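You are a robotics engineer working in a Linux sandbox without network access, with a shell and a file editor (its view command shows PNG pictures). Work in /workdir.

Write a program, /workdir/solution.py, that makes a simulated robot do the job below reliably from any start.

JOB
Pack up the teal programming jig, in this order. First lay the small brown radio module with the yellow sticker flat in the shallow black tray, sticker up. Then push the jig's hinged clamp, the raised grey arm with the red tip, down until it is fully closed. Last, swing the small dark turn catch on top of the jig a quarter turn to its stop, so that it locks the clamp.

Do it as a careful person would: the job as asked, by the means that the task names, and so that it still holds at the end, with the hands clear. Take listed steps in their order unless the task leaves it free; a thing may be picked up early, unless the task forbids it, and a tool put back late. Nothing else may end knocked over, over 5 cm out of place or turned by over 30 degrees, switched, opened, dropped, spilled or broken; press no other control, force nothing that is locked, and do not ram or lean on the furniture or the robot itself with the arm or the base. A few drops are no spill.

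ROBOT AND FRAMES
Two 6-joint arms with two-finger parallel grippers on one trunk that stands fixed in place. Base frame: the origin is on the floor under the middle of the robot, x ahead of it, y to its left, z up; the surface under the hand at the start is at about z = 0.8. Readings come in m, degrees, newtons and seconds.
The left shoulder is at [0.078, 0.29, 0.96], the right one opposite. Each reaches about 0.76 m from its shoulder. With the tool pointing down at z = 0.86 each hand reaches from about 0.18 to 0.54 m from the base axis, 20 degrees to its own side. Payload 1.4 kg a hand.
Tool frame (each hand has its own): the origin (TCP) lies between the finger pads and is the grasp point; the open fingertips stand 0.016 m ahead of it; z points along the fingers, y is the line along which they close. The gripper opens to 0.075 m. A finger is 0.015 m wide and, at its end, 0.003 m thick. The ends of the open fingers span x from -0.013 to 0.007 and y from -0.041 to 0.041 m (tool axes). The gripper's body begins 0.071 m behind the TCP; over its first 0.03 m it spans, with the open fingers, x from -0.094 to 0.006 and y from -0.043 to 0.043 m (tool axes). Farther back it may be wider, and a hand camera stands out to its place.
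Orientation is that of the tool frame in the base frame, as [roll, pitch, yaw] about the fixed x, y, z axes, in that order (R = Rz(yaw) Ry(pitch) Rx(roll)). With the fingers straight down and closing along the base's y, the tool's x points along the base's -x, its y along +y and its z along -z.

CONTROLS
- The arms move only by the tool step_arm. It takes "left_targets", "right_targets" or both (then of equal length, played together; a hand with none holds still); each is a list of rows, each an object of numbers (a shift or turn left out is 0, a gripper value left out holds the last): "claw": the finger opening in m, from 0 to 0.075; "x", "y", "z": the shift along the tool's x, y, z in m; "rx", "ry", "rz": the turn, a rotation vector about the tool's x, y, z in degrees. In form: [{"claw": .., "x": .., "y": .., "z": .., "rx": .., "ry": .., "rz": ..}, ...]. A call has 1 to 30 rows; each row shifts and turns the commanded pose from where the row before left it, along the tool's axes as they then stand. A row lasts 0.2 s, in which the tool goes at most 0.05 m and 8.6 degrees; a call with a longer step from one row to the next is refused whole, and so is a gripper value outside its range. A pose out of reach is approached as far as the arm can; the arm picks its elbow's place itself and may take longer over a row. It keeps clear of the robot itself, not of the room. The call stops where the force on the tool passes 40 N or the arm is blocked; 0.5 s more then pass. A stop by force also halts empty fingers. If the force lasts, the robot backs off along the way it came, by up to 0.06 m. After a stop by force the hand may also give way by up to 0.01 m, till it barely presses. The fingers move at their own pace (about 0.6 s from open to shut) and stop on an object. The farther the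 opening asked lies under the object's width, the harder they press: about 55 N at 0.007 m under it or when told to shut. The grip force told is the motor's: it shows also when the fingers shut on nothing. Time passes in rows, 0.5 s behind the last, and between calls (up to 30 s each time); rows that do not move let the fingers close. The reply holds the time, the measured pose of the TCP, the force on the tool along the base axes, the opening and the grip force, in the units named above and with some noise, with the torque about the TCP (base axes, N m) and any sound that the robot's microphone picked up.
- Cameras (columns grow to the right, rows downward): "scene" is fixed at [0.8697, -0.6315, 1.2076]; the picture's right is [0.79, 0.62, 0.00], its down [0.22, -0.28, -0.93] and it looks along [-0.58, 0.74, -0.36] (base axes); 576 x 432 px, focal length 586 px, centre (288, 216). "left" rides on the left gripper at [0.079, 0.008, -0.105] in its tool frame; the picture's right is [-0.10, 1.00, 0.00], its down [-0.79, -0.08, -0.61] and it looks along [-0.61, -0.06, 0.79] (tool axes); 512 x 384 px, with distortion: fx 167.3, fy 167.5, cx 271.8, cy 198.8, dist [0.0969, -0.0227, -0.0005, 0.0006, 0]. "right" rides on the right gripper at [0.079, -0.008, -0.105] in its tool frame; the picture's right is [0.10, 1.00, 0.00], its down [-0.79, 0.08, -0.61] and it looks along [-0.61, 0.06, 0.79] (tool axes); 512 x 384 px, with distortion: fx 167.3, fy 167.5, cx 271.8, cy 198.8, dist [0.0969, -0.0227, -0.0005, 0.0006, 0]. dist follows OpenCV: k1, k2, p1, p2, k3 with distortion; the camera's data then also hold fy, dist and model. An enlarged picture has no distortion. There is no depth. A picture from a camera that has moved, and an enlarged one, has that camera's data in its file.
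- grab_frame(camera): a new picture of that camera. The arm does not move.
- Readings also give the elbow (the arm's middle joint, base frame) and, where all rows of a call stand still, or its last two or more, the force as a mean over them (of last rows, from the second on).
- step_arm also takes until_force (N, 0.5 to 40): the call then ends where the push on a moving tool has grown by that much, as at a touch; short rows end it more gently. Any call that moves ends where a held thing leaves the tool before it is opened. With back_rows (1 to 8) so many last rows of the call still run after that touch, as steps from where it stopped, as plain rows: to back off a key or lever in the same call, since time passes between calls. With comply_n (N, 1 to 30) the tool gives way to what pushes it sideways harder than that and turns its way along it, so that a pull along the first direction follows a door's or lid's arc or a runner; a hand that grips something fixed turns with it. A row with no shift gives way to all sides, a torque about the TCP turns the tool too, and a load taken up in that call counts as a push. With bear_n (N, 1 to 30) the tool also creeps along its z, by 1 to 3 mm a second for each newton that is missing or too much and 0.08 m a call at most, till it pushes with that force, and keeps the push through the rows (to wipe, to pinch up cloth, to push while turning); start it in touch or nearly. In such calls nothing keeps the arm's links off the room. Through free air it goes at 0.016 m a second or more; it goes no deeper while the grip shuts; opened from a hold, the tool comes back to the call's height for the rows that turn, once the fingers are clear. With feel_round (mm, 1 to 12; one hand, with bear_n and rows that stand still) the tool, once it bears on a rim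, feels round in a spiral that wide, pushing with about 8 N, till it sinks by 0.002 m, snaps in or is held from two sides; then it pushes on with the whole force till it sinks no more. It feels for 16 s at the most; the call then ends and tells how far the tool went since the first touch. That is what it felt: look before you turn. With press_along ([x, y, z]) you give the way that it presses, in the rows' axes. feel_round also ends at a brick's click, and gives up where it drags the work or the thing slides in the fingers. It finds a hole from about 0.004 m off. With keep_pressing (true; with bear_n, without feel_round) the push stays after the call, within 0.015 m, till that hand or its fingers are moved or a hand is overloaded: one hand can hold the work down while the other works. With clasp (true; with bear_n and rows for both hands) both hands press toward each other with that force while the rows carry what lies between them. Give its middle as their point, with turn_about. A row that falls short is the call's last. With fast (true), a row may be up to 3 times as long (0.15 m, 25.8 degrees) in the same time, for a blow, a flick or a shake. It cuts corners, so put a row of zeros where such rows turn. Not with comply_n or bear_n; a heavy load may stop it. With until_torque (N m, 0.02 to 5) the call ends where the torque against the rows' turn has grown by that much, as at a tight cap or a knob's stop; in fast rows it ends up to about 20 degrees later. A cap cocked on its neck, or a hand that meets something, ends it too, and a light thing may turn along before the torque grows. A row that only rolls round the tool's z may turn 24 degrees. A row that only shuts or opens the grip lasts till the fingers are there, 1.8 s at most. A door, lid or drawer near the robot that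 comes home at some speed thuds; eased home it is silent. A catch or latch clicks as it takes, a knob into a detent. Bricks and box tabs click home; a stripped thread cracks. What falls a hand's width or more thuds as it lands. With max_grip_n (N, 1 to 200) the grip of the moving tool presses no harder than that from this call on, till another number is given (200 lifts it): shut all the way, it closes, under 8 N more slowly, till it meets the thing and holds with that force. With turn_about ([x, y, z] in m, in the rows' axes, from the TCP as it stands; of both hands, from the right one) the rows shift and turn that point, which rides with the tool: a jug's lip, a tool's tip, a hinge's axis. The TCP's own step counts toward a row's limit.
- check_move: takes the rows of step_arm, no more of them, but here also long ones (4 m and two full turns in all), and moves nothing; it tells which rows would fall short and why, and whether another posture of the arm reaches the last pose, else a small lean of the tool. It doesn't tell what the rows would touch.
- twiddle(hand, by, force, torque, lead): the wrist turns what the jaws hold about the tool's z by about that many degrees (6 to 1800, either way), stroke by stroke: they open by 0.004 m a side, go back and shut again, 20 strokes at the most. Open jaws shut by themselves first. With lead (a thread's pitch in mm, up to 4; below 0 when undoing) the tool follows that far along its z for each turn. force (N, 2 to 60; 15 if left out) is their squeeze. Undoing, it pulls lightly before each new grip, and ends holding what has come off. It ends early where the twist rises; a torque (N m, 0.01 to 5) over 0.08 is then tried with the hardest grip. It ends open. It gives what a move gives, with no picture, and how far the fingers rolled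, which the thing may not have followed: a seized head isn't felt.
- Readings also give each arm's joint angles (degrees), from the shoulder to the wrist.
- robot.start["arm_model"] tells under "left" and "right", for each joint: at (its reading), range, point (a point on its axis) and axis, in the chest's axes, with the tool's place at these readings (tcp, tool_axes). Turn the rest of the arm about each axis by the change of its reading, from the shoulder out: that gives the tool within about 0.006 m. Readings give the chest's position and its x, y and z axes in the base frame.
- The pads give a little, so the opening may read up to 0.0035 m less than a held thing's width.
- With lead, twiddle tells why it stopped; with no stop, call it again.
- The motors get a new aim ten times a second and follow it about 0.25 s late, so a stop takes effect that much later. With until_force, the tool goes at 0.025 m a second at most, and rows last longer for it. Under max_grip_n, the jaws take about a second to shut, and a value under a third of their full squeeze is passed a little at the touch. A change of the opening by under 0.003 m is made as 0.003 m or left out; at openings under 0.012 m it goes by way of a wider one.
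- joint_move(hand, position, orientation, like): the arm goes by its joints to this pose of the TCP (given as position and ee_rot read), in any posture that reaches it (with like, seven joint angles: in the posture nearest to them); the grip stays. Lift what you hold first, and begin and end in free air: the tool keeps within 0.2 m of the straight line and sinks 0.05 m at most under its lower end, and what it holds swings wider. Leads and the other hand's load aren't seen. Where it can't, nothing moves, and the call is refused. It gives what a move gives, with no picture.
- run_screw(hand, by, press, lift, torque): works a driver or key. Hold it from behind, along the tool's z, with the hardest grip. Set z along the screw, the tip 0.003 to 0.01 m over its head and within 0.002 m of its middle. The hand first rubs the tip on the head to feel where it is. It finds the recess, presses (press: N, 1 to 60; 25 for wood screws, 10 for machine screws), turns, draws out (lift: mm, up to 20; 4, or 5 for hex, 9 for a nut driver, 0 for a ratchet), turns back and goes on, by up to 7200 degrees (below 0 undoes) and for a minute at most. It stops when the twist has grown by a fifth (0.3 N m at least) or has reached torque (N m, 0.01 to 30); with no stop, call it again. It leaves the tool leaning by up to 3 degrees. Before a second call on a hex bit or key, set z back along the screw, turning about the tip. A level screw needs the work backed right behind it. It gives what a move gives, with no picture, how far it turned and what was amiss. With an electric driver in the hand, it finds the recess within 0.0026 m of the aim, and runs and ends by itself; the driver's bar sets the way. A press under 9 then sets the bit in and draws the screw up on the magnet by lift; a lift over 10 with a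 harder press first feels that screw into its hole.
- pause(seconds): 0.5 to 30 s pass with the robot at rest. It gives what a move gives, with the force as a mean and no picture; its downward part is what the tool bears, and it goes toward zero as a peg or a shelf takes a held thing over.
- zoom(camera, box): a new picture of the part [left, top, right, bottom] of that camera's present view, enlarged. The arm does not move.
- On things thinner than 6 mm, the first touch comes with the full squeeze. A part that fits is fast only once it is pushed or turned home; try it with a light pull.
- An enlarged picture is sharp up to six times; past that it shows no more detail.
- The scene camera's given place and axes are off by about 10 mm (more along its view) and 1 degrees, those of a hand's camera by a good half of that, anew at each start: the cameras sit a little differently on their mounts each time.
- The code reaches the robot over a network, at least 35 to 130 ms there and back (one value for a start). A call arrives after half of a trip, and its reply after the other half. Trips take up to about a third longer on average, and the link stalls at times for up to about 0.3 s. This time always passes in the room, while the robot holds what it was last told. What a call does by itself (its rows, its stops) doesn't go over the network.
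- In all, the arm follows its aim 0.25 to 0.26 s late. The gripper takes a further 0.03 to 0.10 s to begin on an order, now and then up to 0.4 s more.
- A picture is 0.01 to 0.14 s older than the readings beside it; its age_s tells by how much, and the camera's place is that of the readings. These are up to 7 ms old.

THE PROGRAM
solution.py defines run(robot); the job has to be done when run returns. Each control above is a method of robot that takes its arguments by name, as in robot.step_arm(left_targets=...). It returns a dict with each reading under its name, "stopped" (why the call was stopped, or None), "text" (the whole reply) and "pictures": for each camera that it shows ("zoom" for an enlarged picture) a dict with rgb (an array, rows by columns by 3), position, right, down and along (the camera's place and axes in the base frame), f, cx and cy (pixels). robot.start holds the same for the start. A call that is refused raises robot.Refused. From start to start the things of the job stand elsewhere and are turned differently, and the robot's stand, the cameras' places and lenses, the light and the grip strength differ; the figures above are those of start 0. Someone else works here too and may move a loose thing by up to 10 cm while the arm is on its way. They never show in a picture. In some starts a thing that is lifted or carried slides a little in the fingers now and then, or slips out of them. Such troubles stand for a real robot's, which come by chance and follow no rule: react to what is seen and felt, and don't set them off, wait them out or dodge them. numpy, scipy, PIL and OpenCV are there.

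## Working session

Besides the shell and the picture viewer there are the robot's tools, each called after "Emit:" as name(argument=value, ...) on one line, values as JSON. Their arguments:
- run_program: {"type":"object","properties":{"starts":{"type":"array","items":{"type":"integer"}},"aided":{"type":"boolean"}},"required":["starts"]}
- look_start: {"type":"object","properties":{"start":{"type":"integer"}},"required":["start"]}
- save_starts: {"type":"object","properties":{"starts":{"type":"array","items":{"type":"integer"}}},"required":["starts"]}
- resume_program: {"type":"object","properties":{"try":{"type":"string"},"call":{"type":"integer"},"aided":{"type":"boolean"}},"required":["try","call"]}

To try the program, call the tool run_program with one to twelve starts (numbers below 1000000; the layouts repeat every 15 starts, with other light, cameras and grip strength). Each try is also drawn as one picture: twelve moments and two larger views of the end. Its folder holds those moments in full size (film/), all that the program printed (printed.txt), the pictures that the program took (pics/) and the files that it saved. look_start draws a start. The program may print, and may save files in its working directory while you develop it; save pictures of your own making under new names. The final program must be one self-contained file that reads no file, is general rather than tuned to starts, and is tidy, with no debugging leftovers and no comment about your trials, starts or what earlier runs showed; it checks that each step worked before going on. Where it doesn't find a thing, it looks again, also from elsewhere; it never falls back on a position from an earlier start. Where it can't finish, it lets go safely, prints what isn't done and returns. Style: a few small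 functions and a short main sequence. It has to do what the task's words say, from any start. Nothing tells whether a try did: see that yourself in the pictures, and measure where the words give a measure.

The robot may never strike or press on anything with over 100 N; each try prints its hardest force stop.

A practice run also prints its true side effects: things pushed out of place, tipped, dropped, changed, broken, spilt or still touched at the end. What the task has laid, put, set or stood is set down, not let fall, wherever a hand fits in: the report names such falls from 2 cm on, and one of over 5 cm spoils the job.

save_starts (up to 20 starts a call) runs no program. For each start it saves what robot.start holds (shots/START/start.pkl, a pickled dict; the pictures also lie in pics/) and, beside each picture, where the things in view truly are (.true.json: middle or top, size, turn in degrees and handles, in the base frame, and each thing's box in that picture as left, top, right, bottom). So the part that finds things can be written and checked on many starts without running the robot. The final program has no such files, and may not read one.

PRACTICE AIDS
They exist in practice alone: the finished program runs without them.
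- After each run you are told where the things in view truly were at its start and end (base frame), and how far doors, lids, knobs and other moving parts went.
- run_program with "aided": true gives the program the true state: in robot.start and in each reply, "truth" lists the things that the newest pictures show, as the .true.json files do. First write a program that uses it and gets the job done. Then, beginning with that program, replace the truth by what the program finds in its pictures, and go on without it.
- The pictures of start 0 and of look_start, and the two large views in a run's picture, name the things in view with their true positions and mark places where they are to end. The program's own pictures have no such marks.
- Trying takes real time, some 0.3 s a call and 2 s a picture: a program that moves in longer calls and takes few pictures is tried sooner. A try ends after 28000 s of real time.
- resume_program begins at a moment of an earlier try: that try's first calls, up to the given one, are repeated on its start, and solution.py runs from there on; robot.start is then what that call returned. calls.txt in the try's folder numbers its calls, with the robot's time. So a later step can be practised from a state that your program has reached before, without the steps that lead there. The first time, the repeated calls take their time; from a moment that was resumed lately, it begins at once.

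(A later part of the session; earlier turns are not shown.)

View /tmp/sc0.png

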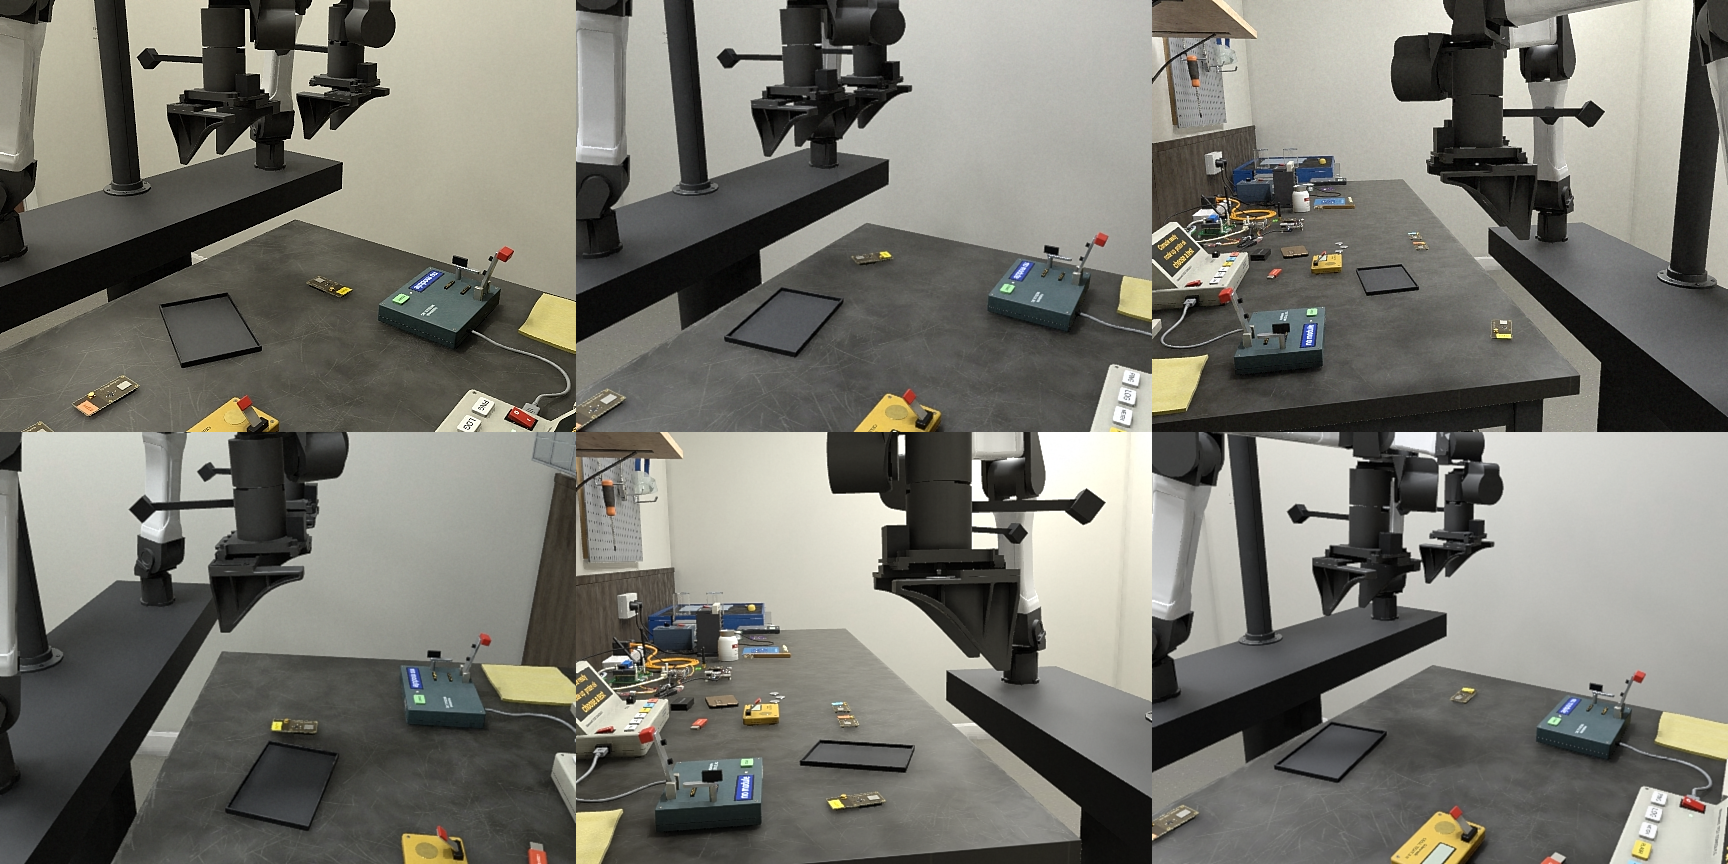

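View /tmp/sc1.png

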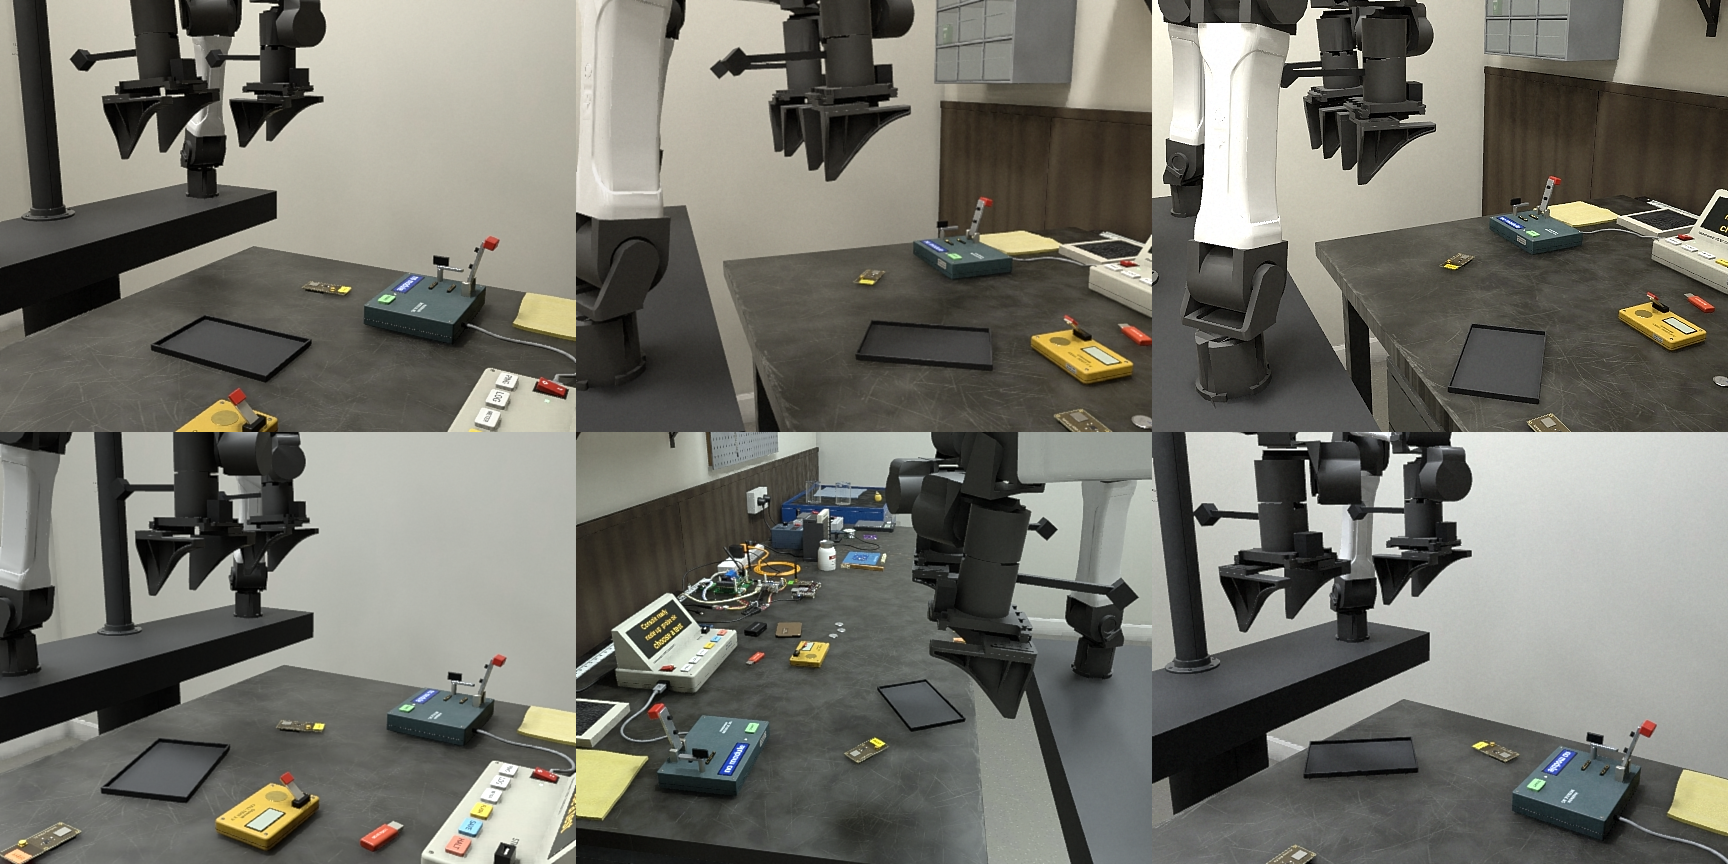

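View /tmp/sc2.png

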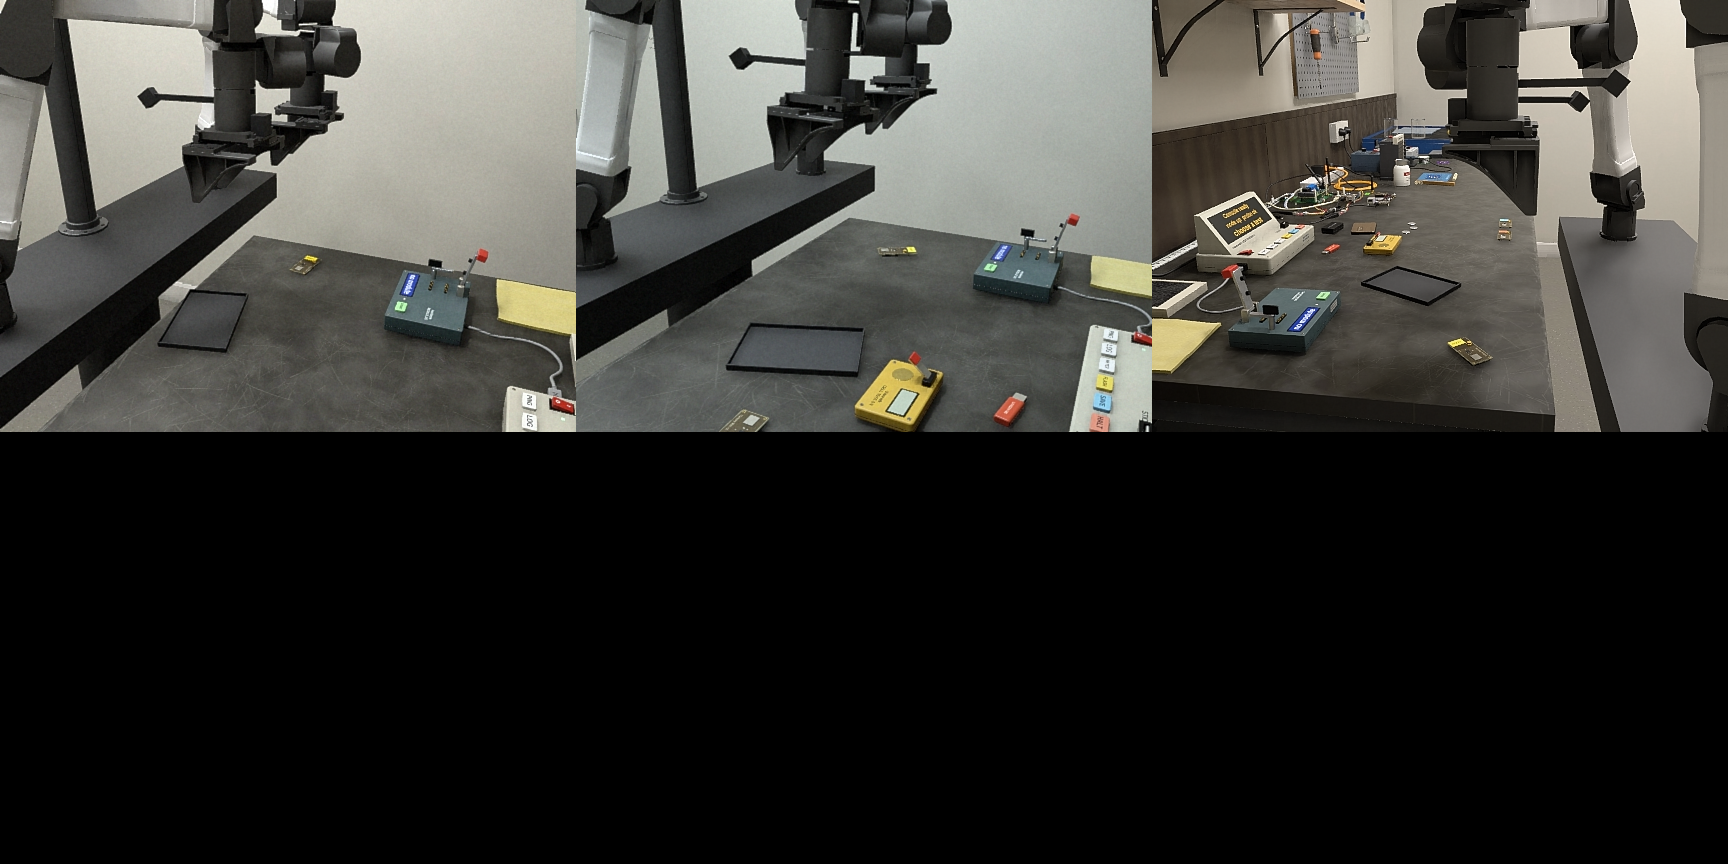

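```bash
mkdir -p /workdir/dev; cd /workdir/dev; cat > kin.py <<'E'
import numpy as np, pickle
from scipy.spatial.transform import Rotation as Rot
from scipy.optimize import least_squares
class Arm:
    def __init__(s, m, chest=(0,0,0.96)):
        s.at=np.array(m['at']); s.rng=np.array(m['range']); s.pt=np.array(m['point'])+chest; s.ax=np.array(m['axis'])
        s.p=np.array(m['tcp'])+chest; s.R=np.array(m['tool_axes']).T
        s.J=[0,1,3,4,5,6]
    def fk(s,q):
        R=np.eye(3); t=np.zeros(3)
        for j in s.J:
            r=Rot.from_rotvec(s.ax[j]/np.linalg.norm(s.ax[j])*np.radians(q[j]-s.at[j])).as_matrix()
            t=t+R@(s.pt[j]-r@s.pt[j]); R=R@r
        return R@s.p+t, R@s.R
    def ik(s,p,R,q0=None):
        q0=s.at.copy() if q0 is None else np.array(q0,float)
        def full(x):
            q=np.zeros(7); q[s.J]=x; return q
        def f(x):
            pp,RR=s.fk(full(x))
            return np.r_[(pp-p)*1000, np.degrees(Rot.from_matrix(RR@R.T).as_rotvec())*3]
        lo,hi=s.rng[s.J].T
        r=least_squares(f,np.clip(q0[s.J],lo+.1,hi-.1),bounds=(lo,hi))
        return full(r.x), np.linalg.norm(r.fun)
def pose(head,tilt,roll=0):
    D=np.diag([-1.,1,-1])
    return Rot.from_euler('z',head,degrees=True).as_matrix()@Rot.from_euler('y',-tilt,degrees=True).as_matrix()@D@Rot.from_euler('z',roll,degrees=True).as_matrix()
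if __name__=='__main__':
    s=pickle.load(open('../shots/0/start.pkl','rb'))
    np.set_printoptions(precision=1,suppress=True,linewidth=150)
    for h in ['left','right']:
        A=Arm(s['arm_model'][h])
        print(h,A.fk(A.at))
        for p in [(0.586,0.102,0.86),(0.636,0.052,0.86),(0.636,0.102,0.86),(0.72,0.024,0.90),(0.72,0.074,0.90),(0.623,0.024,0.86)]:
            for head in ([0,-22] if h=='left' else [0,30]):
                for tilt in [0,10,20,25,30,35,40,45,50,60,70,80]:
                    q,e=A.ik(np.array(p),pose(head,tilt))
                    if e<1: print(p,head,tilt,q); break
                else: print(p,head,'none')
E
python3 kin.py
```

```text
left (array([0.3, 0.1, 1. ]), array([[-1.,  0.,  0.],
       [ 0.,  1., -0.],
       [-0., -0., -1.]]))
(0.586, 0.102, 0.86) 0 25 [21.8 61.7  0.  39.4 55.5 99.  19.9]
(0.586, 0.102, 0.86) -22 25 [20.5 59.8  0.  43.1 52.1 89.4 -1.3]
(0.636, 0.052, 0.86) 0 40 [ 26.2  67.8   0.   32.6  42.7 106.5  20.7]
(0.636, 0.052, 0.86) -22 40 [23.5 62.6  0.  43.2 34.2 90.9  1.1]
(0.636, 0.102, 0.86) 0 35 [ 21.   66.    0.   34.2  46.7 101.8  17.4]
(0.636, 0.102, 0.86) -22 35 [18.6 63.   0.  40.2 41.8 88.1 -2.8]
(0.72, 0.024, 0.9) 0 70 [ 28.   70.    0.   39.1   3.2 116.2  10.3]
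(0.72, 0.024, 0.9) -22 70 [22.9 64.2  0.  51.3 -5.5 90.8  0.3]
(0.72, 0.074, 0.9) 0 60 [ 22.8  70.5   0.   30.4  21.2 109.6  11.9]
(0.72, 0.074, 0.9) -22 60 [18.2 65.3  0.  41.2 13.6 86.7 -1.9]
(0.623, 0.024, 0.86) 0 40 [ 29.4  69.6   0.   28.8  45.4 108.4  23.3]
(0.623, 0.024, 0.86) -22 40 [26.7 62.7  0.  43.1 34.3 93.   3.6]
right (array([ 0.3, -0.1,  1. ]), array([[-1., -0.,  0.],
       [-0.,  1.,  0.],
       [-0.,  0., -1.]]))
(0.586, 0.102, 0.86) 0 60 [ 44.9  66.9   0.   45.   17.3 127.7  26.5]
(0.586, 0.102, 0.86) 30 45 [38.5 73.9  0.  23.5 37.9 96.   6. ]
(0.636, 0.052, 0.86) 0 60 [ 37.8  68.    0.   43.6  14.6 122.   21.2]
(0.636, 0.052, 0.86) 30 50 [31.7 69.4  0.  35.5 25.2 91.3  1.1]
(0.636, 0.102, 0.86) 0 70 [ 42.8  75.7   0.   35.8   4.9 129.6  17.5]
(0.636, 0.102, 0.86) 30 60 [35.9 69.3  0.  42.3  8.5 95.1  3. ]
(0.72, 0.024, 0.9) 0 80 [ 32.7  76.5   0.   35.2  -9.8 122.2   6.4]
(0.72, 0.024, 0.9) 30 70 [25.2 73.3  0.  33.2  3.5 85.5 -1.6]
(0.72, 0.074, 0.9) 0 none
(0.72, 0.074, 0.9) 30 80 [ 29.4  78.5   0.   31.4 -10.   89.4  -0.1]
(0.623, 0.024, 0.86) 0 50 [ 34.9  66.5   0.   39.9  29.2 116.   24.2]
(0.623, 0.024, 0.86) 30 45 [29.9 64.7  0.  41.7 28.6 89.9 -0.1]
```

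```bash
cd /workdir; cat > solution.py <<'E'
import numpy as np, pickle
from scipy.spatial.transform import Rotation as Rot
def pose(head,tilt,roll=0):
    D=np.diag([-1.,1,-1])
    return Rot.from_euler('z',head,degrees=True).as_matrix()@Rot.from_euler('y',-tilt,degrees=True).as_matrix()@D@Rot.from_euler('z',roll,degrees=True).as_matrix()
LOG=[]
def keep(tag,r):
    LOG.append((tag,r)); return r
def cur(r,h):
    return np.array(r[h+'_position']),Rot.from_euler('xyz',r[h+'_ee_rot'],degrees=True).as_matrix()
def go(robot,h,cmd,p,R,claw=None,**k):
    p0,R0=cmd[h]
    rv=Rot.from_matrix(R0.T@R).as_rotvec()
    n=int(max(np.linalg.norm(p-p0)/0.03,np.degrees(np.linalg.norm(rv))/6,0))+1
    rows=[];Rc=R0
    for i in range(n):
        d=Rc.T@(p-p0)/n; w=np.degrees(rv/n)
        row=dict(x=d[0],y=d[1],z=d[2],rx=w[0],ry=w[1],rz=w[2])
        if claw is not None: row['claw']=claw
        rows.append({a:float(b) for a,b in row.items()}); Rc=Rc@Rot.from_rotvec(rv/n).as_matrix()
    r=robot.step_arm(**{h+'_targets':rows},**k)
    cmd[h]=(p,R)
    pp,RR=cur(r,h)
    print(h,'want',p,'got',pp,'rot err',np.degrees(Rot.from_matrix(RR@R.T).as_rotvec()).round(1),r['stopped'],list(r.get('pictures',{})))
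    return r
def box(pic,P,half):
    d=np.array(P)-pic['position']; z=d@pic['along']
    u=pic['cx']+pic['f']*(d@pic['right'])/z; v=pic['cy']+pic['f']*(d@pic['down'])/z
    H,W=pic['rgb'].shape[:2]; a=W/2/half; b=H/2/half
    u=min(max(u,a),W-a); v=min(max(v,b),H-b)
    return [int(u-a),int(v-b),int(u+a),int(v+b)]
def run(robot):
    s=robot.start; keep('start',s)
    T={t['name']:t for t in s['truth']} if isinstance(s['truth'],list) else s['truth']
    print(s['truth'])
    J=np.array([0.59,0.04,0.823])
    sc=s['pictures']['scene']
    r=keep('z',robot.zoom(camera='scene',box=box(sc,J+[0.01,0.04,0.035],6))); print(r['text']); print({k:v for k,v in r['pictures']['zoom'].items() if k!='rgb'})
    keep('z',robot.zoom(camera='scene',box=box(sc,J+[0,0,0.02],4)))
    keep('z',robot.zoom(camera='scene',box=box(sc,[0.43,0,0.805],6)))
    cmd={h:cur(s,h) for h in ['left','right']}
    r=keep('m',go(robot,'left',cmd,np.array([0.47,0.10,0.95]),pose(0,0))); print(r['text'])
    for p,R in [([0.52,0.08,0.93],pose(0,0)),([0.56,0.10,0.92],pose(-20,20)),([0.55,0.11,0.90],pose(-20,35))]:
        keep('m',go(robot,'left',cmd,np.array(p),R))
        r=keep('g',robot.grab_frame(camera='left'))
        keep('z',robot.zoom(camera='left',box=box(r['pictures']['left'],J+[0.01,0.04,0.025],3)))
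    keep('m',go(robot,'left',cmd,np.array(p),R,claw=0.0))
    r=keep('g',robot.grab_frame(camera='left'))
    keep('z',robot.zoom(camera='scene',box=box(sc,np.array(p)+[0,0,0.03],3)))
    pickle.dump(LOG,open('log.pkl','wb'))
E
```

```text
(no output)
```

Emit:
run_program(starts=[0], aided=true)

```text
start 0: the program ran to its end; ended at 9 s after 16 calls; force stops 0; side effects: none; picture: runs/002_start0/film.png
truly, at the start (base frame, m): spare radio module with the yellow sticker middle [0.43, 0.002, 0.805], turned -5.0 degrees; black module tray middle [0.371, -0.191, 0.804], turned 60.0 degrees; jig clamp middle [0.646, 0.074, 0.881], turned to 105.0 degrees (shut 0.0, open 105.0); jig turn catch middle [0.593, 0.102, 0.852], turned to 90.0 degrees (shut 0.0, open 90.0); START key middle [0.554, -0.008, 0.83], slid to -0.0 (shut 0.0, open 0.002); spare radio module with the orange sticker middle [0.39, -0.359, 0.805], turned -90.0 degrees; module programming jig middle [0.59, 0.04, 0.823], turned -90.0 degrees; tester contact arm middle [0.549, -0.306, 0.834], turned to -40.0 degrees (shut -40.0, open 0.0); coin cell tester middle [0.54, -0.33, 0.811], turned -90.0 degrees; spare radio module with the blue sticker middle [0.39, -0.459, 0.805], turned -90.0 degrees
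truly, at the end (base frame, m): spare radio module with the yellow sticker middle [0.43, 0.002, 0.805], turned -5.0 degrees; black module tray middle [0.371, -0.191, 0.804], turned 60.0 degrees; jig clamp middle [0.646, 0.074, 0.881], turned to 105.0 degrees (shut 0.0, open 105.0); jig turn catch middle [0.593, 0.102, 0.852], turned to 90.0 degrees (shut 0.0, open 90.0); module programming jig middle [0.59, 0.04, 0.823], turned -90.0 degrees; START key middle [0.554, -0.008, 0.83], slid to -0.0 (shut 0.0, open 0.002); yellow screen cloth middle [0.754, 0.119, 0.803], its own corners [[0.685, 0.184, 0.803], [0.692, 0.056, 0.805], [0.819, 0.057, 0.803], [0.813, 0.185, 0.803]], 100% lying open; jig USB lead middle [0.735, -0.021, 0.807]; spare radio module with the orange sticker middle [0.39, -0.359, 0.805], turned -90.0 degrees; tester contact arm middle [0.549, -0.306, 0.834], turned to -40.0 degrees (shut -40.0, open 0.0); grey jig plug middle [0.76, -0.119, 0.82], turned -180.0 degrees; PING key middle [0.728, -0.165, 0.84], slid to -0.0 (shut 0.0, open 0.002); coin cell tester middle [0.54, -0.33, 0.811], turned -90.0 degrees; console power switch middle [0.762, -0.158, 0.84], turned to 12.0 degrees (shut -12.0, open 12.0); spare radio module with the blue sticker middle [0.39, -0.459, 0.805], turned -90.0 degrees; LOG key middle [0.728, -0.199, 0.84], slid to -0.0 (shut 0.0, open 0.002)
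truly, parts that move: jig clamp turns from 0 (shut) to 105 (open) degrees: 105 at the start, 105 to 105 on the way, 105 at the end; jig turn catch turns from 0 (shut) to 90 (open) degrees: 90 at the start, 90 to 90 on the way, 90 at the end; START key slides from 0 (shut) to 2 (open) mm: -0 at the start, -0 to -0 on the way, -0 at the end; tester contact arm turns from -40 (shut) to 0 (open) degrees: -40 at the start, -40 to -40 on the way, -40 at the end; PING key slides from 0 (shut) to 2 (open) mm: -0 at the start, -0 to -0 on the way, -0 at the end; console power switch turns from -12 (shut) to 12 (open) degrees: 12 at the start, 12 to 12 on the way, 12 at the end; LOG key slides from 0 (shut) to 2 (open) mm: -0 at the start, -0 to -0 on the way, -0 at the end
en': [0.0, 0.002]}, {'name': 'spare radio module with the orange sticker', 'centre': [0.39, -0.359, 0.805], 'size': [0.066, 0.031, 0.009], 'yaw': -90.0, 'tilt': 0, 'foot_top_z': [0.8, 0.809]}, {'name': 'module programming jig', 'centre': [0.59, 0.04, 0.823], 'size': [0.15, 0.11, 0.046], 'yaw': -90.0, 'tilt': 0, 'foot_top_z': [0.8, 0.846]}, {'name': 'tester contact arm', 'centre': [0.549, -0.306, 0.834], 'handles': [[0.546, -0.306, 0.84]], 'moves': 'turns', 'axis': [0.0, -1.0, 0.0], 'pivot': [0.562, -0.306, 0.822], 'now': -40.0, 'shut_open': [-40.0, 0.0]}, {'name': 'coin cell tester', 'centre': [0.54, -0.33, 0.811], 'size': [0.096, 0.062, 0.023], 'yaw': -90.0, 'tilt': 0, 'foot_top_z': [0.8, 0.823]}, {'name': 'spare radio module with the blue sticker', 'centre': [0.39, -0.459, 0.805], 'size': [0.066, 0.031, 0.009], 'yaw': -90.0, 'tilt': 0, 'foot_top_z': [0.8, 0.809]}]
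6.00 times; it has an f, cx and cy of its own
{'position': array([ 0.8697, -0.6315,  1.2076]), 'right': array([0.7881, 0.6156, 0.    ]), 'down': array([ 0.219 , -0.2804, -0.9346]), 'along': array([-0.5753,  0.7365, -0.3557]), 'f': 3518.4, 'cx': -696.0, 'cy': -78.0, 'age_s': 0.097}
left want [0.47 0.1  0.95] got [0.4235 0.1074 0.9681] rot err [-0.9 -1.4  0.1] None []
t: 2.4
left_position: [0.4235, 0.1074, 0.9681]
left_ee_rot: [-179.1, 1.4, -179.9]
left_wrist_force: [-7.3, 3.1, -3.3]
left_moment: [-0.08, -0.13, 0.06]
left_grip_width: 0.075
left_grasp_force: 0.1
left_joint angles: [25.2, 42.1, 0.0, 49.4, 86.8, 89.8, 25.3]
left_elbow: [0.238, 0.2162, 1.1559]
left hand out of reach, approached as far as the arm can: row 6 (row 6: joint 4 at its end (1 is at the shoulder); short by 0.025 m and 0.0 degrees)
right_position: [0.2609, -0.0825, 1.0074]
right_ee_rot: [-180.0, 0.3, 180.0]
right_wrist_force: [0.0, -0.4, 0.3]
right_moment: [-0.02, -0.03, -0.05]
right_grip_width: 0.075
right_grasp_force: 0.0
right_joint angles: [41.7, 12.3, 0.0, 84.6, 82.8, 90.2, 41.7]
right_elbow: [0.1171, -0.2492, 1.218]
left joints allow a turn about the tool's z of: [10.0, -90.0]
chest position: [-0.0, 0.0001, 0.9601]
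chest axes: [[1.0, 0.0, 0.0], [0.0, 1.0, 0.0], [0.0, 0.0, 1.0]]
left want [0.52 0.08 0.93] got [0.4324 0.1052 0.9623] rot err [-1.1 -1.9  0.2] None []
left want [0.56 0.1  0.92] got [0.4692 0.1287 0.9464] rot err [-0.   0.2  0.3] None []
left want [0.55 0.11 0.9 ] got [0.4587 0.1378 0.9278] rot err [-0.5 -0.   0.1] None []
left want [0.55 0.11 0.9 ] got [0.458  0.1383 0.927 ] rot err [-0.4  0.1  0.1] None []
```

```bash
cd /workdir; ls -R runs/002_start0; cat runs/002_start0/calls.txt | cut -c1-300
```

```text
runs/002_start0:
calls.txt
film
film.png
log.pkl
pics
printed.txt
solution.py

runs/002_start0/film:
00_0s.png
01_0s.png
02_0s.png
03_5s.png
04_5s.png
05_5s.png
06_5s.png
07_5s.png
08_5s.png
09_9s.png
10_9s.png
11_9s.png

runs/002_start0/pics:
000_left.json
000_left.png
000_right.json
000_right.png
000_scene.json
000_scene.png
001_zoom.json
001_zoom.png
002_zoom.json
002_zoom.png
003_zoom.json
003_zoom.png
006_left.json
006_left.png
007_zoom.json
007_zoom.png
010_left.json
010_left.png
011_zoom.json
011_zoom.png
013_left.json
013_left.png
014_zoom.json
014_zoom.png
016_left.json
016_left.png
017_zoom.json
017_zoom.png
1 0.1 s zoom
2 0.3 s zoom
3 0.5 s zoom
4 2.4 s step_arm
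5 3.2 s step_arm
6 3.3 s grab_frame
7 3.5 s zoom
8 5.1 s step_arm
9 5.3 s grab_frame
10 5.4 s zoom
11 6.7 s step_arm
12 6.8 s grab_frame
13 6.9 s zoom
14 8.2 s step_arm
15 8.3 s grab_frame
16 8.5 s zoom
```

View /workdir/runs/002_start0/film.png

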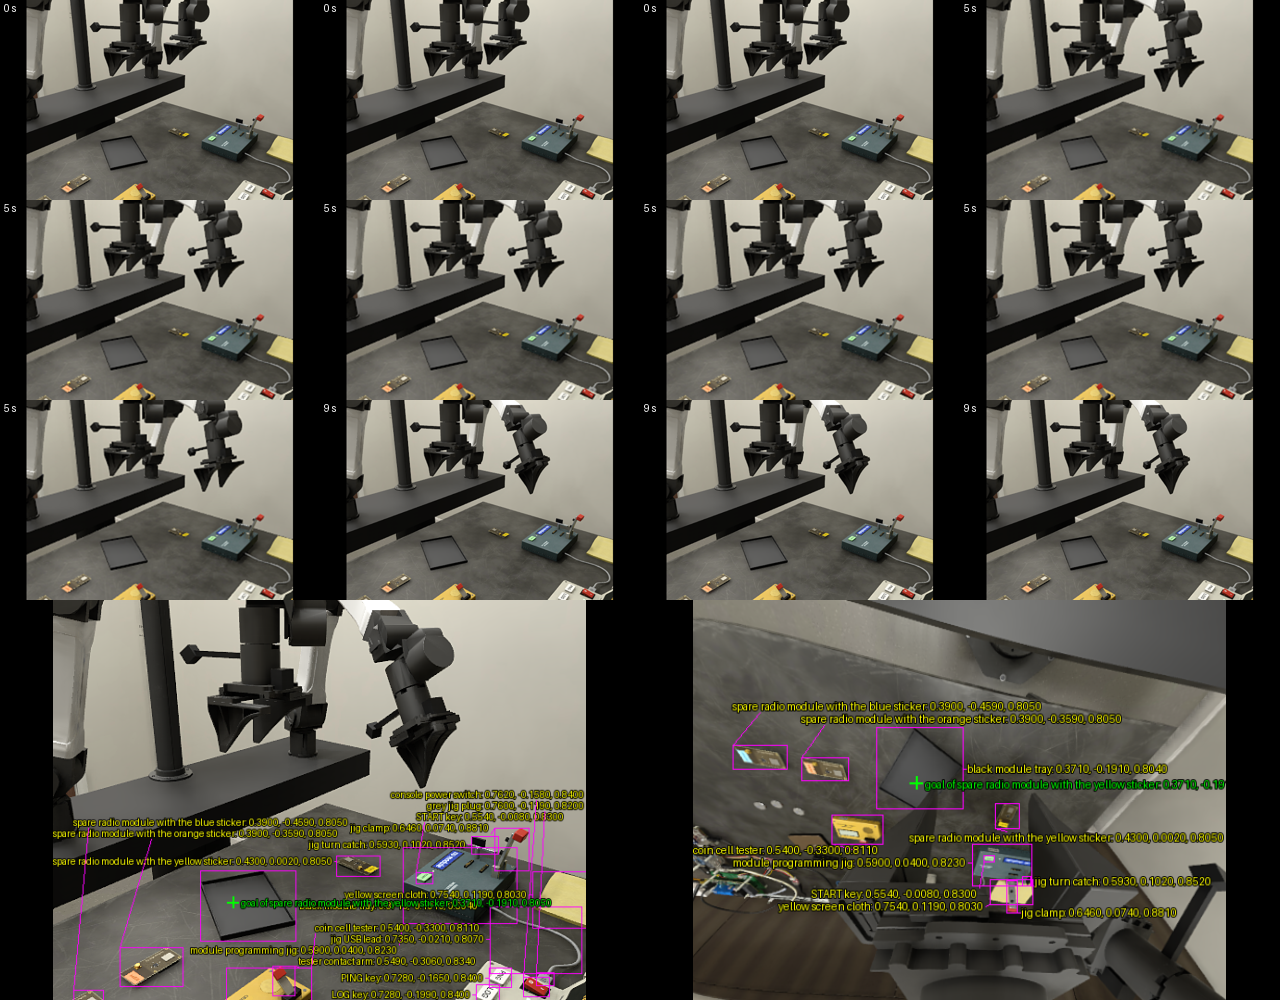

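```bash
cd /workdir; cat > dev/sheet.py <<'E'
import sys
from PIL import Image, ImageDraw
def sheet(files,out,cols=3,scale=1.0):
    ims=[Image.open(f).convert('RGB') for f in files]
    w=int(max(i.width for i in ims)*scale);h=int(max(i.height for i in ims)*scale)
    W=Image.new('RGB',(w*min(cols,len(ims)),h*((len(ims)+cols-1)//cols)))
    for j,(i,f) in enumerate(zip(ims,files)):
        i=i.resize((int(i.width*scale),int(i.height*scale)),Image.LANCZOS)
        ImageDraw.Draw(i).text((3,3),'/'.join(f.split('/')[-3:]).replace('pics/',''),fill=(255,255,0))
        W.paste(i,(w*(j%cols),h*(j//cols)))
    W.save(out)
if __name__=='__main__':
    sheet(sys.argv[4:],sys.argv[1],int(sys.argv[2]),float(sys.argv[3]))
E
cd runs/002_start0/pics; python3 /workdir/dev/sheet.py /tmp/a.png 3 1 001_zoom.png 002_zoom.png 003_zoom.png 007_zoom.png 011_zoom.png 014_zoom.png 013_left.png 016_left.png 017_zoom.png; cat 014_zoom.json
```

```text
{"position": [0.3438, 0.1883, 0.9682], "right": [0.4121, 0.9099, 0.0482], "down": [0.2499, -0.1638, 0.9544], "along": [0.8762, -0.3812, -0.2949], "f": 511.0, "cx": 255.7, "cy": 247.0, "age_s": 0.121}
```

View /tmp/a.png

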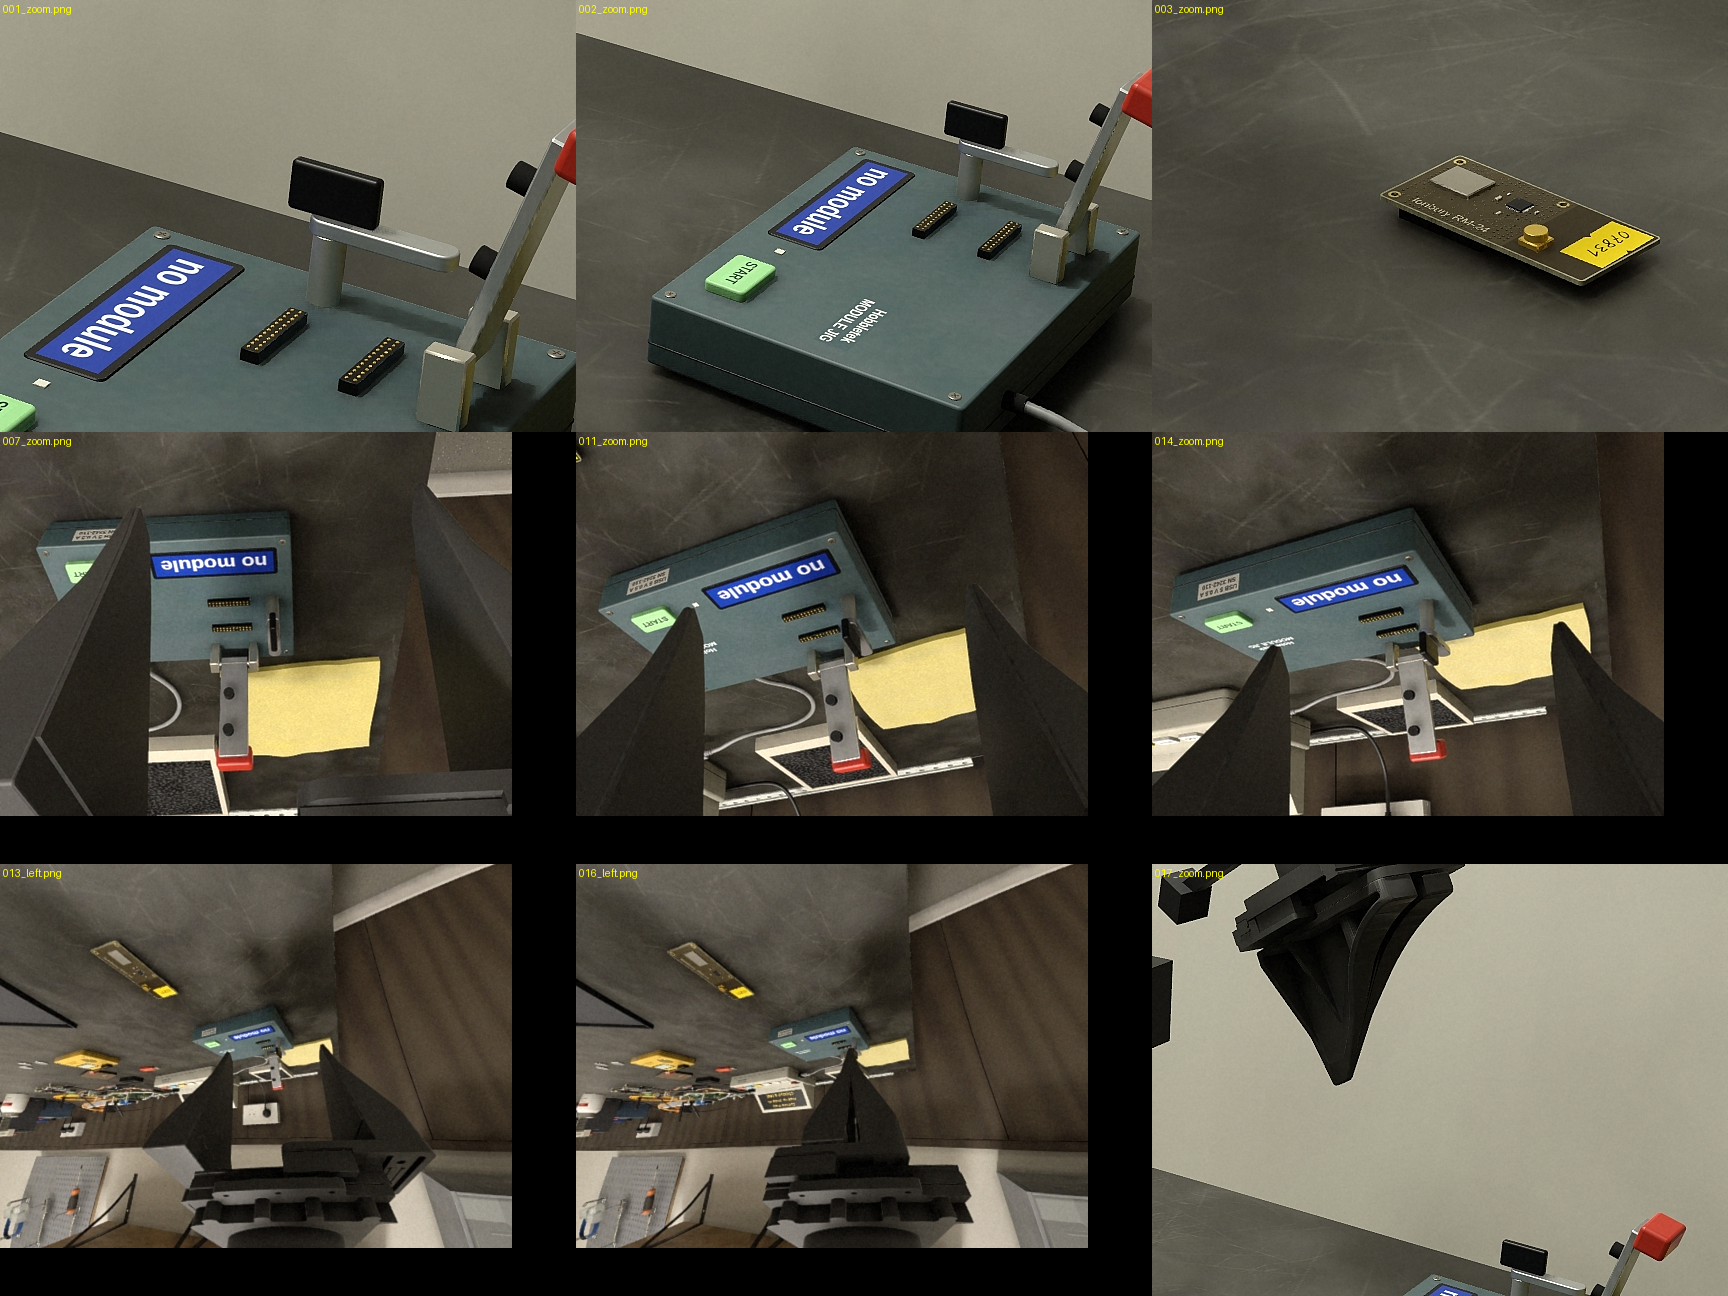

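```bash
cd /workdir/dev; cat > base.py <<'E'
import numpy as np, pickle, cv2
from scipy.spatial.transform import Rotation as Rot
np.set_printoptions(precision=4,suppress=True,linewidth=170)
def pose(head,tilt,roll=0):
    D=np.diag([-1.,1,-1])
    return Rot.from_euler('z',head,degrees=True).as_matrix()@Rot.from_euler('y',-tilt,degrees=True).as_matrix()@D@Rot.from_euler('z',roll,degrees=True).as_matrix()
LOG=[]
def keep(tag,r):
    LOG.append((tag,r)); return r
def cur(r,h):
    return np.array(r[h+'_position']),Rot.from_euler('xyz',r[h+'_ee_rot'],degrees=True).as_matrix()
def go(robot,h,cmd,p,R,claw=None,step=0.03,hold=0,quiet=False,**k):
    p=np.array(p,float)
    p0,R0=cmd[h]
    rv=Rot.from_matrix(R0.T@R).as_rotvec()
    n=int(max(np.linalg.norm(p-p0)/step,np.degrees(np.linalg.norm(rv))/6,0))+1
    rows=[];Rc=R0
    for i in range(n):
        d=Rc.T@(p-p0)/n; w=np.degrees(rv/n)
        row=dict(x=d[0],y=d[1],z=d[2],rx=w[0],ry=w[1],rz=w[2])
        if claw is not None: row['claw']=claw
        rows.append({a:float(b) for a,b in row.items()}); Rc=Rc@Rot.from_rotvec(rv/n).as_matrix()
    rows+=[{'x':0.0}]*hold
    r=robot.step_arm(**{h+'_targets':rows},**k)
    cmd[h]=(p,R)
    pp,RR=cur(r,h)
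    if not quiet: print(h,'want',p,'err mm',((pp-p)*1000).round(1),'rot',np.degrees(Rot.from_matrix(RR@R.T).as_rotvec()).round(1),'F',r[h+'_wrist_force'],'w',r[h+'_grip_width'],r['stopped'],[l for l in r['text'].split('\n') if 'reach' in l or 'sound' in l or 'heard' in l])
    return r
def box(pic,P,half):
    d=np.array(P)-pic['position']; z=d@pic['along']
    u=pic['cx']+pic['f']*(d@pic['right'])/z; v=pic['cy']+pic['f']*(d@pic['down'])/z
    H,W=pic['rgb'].shape[:2]; a=W/2/half; b=H/2/half
    u=min(max(u,a),W-a); v=min(max(v,b),H-b)
    return [int(u-a),int(v-b),int(u+a),int(v+b)]
def truth(r):
    return {t['name']:t for t in r['truth']}
E
cat > e1.py <<'E'
def run(robot):
    s=robot.start; keep('start',s)
    T=truth(s); J=np.array(T['module programming jig']['centre'])
    sc=s['pictures']['scene']
    keep('scene_jig',robot.zoom(camera='scene',box=box(sc,J+[0,0,0.02],3.2)))
    keep('scene_catch',robot.zoom(camera='scene',box=box(sc,J+[0.025,0.04,0.045],6)))
    keep('scene_mod',robot.zoom(camera='scene',box=box(sc,T['spare radio module with the yellow sticker']['centre'],6)))
    cmd={h:cur(s,h) for h in ['left','right']}
    C=J+[-0.004,0.062,0.034]
    for d,hd,tl in [([-0.12,0.0,0.09],-10,20),([-0.10,-0.05,0.05],0,25),([-0.07,0.01,0.05],-22,35),([-0.04,0.01,0.03],-22,45),([-0.06,0.06,0.04],-45,45),([-0.06,-0.04,0.04],10,50),([-0.02,-0.02,0.07],-10,60)]:
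        keep('m',go(robot,'left',cmd,C+d,pose(hd,tl),hold=1))
        r=keep('full',robot.grab_frame(camera='left'))
        keep('jig',robot.zoom(camera='left',box=box(r['pictures']['left'],J+[0.0,0.02,0.02],2)))
    p=C+[-0.06,0.0,0.06]; R=pose(-22,45)
    go(robot,'left',cmd,p,R)
    for k in range(2): go(robot,'left',cmd,p,R)
    for ax in range(3):
        for sgn in (1,-1):
            for k in range(5):
                p=p+np.eye(3)[ax]*0.002*sgn
                go(robot,'left',cmd,p,R)
    p=np.array([0.42,0.25,1.0]); R=pose(40,70)
    go(robot,'left',cmd,p,R)
    for w in (0.075,0.05,0.025,0.0):
        keep('m',go(robot,'left',cmd,p,R,claw=w,hold=4))
        keep('finger',robot.zoom(camera='left',box=[176,150,346,278]))
    pickle.dump(LOG,open('log.pkl','wb'))
E
cat base.py e1.py > ../solution.py
```

```text
(no output)
```

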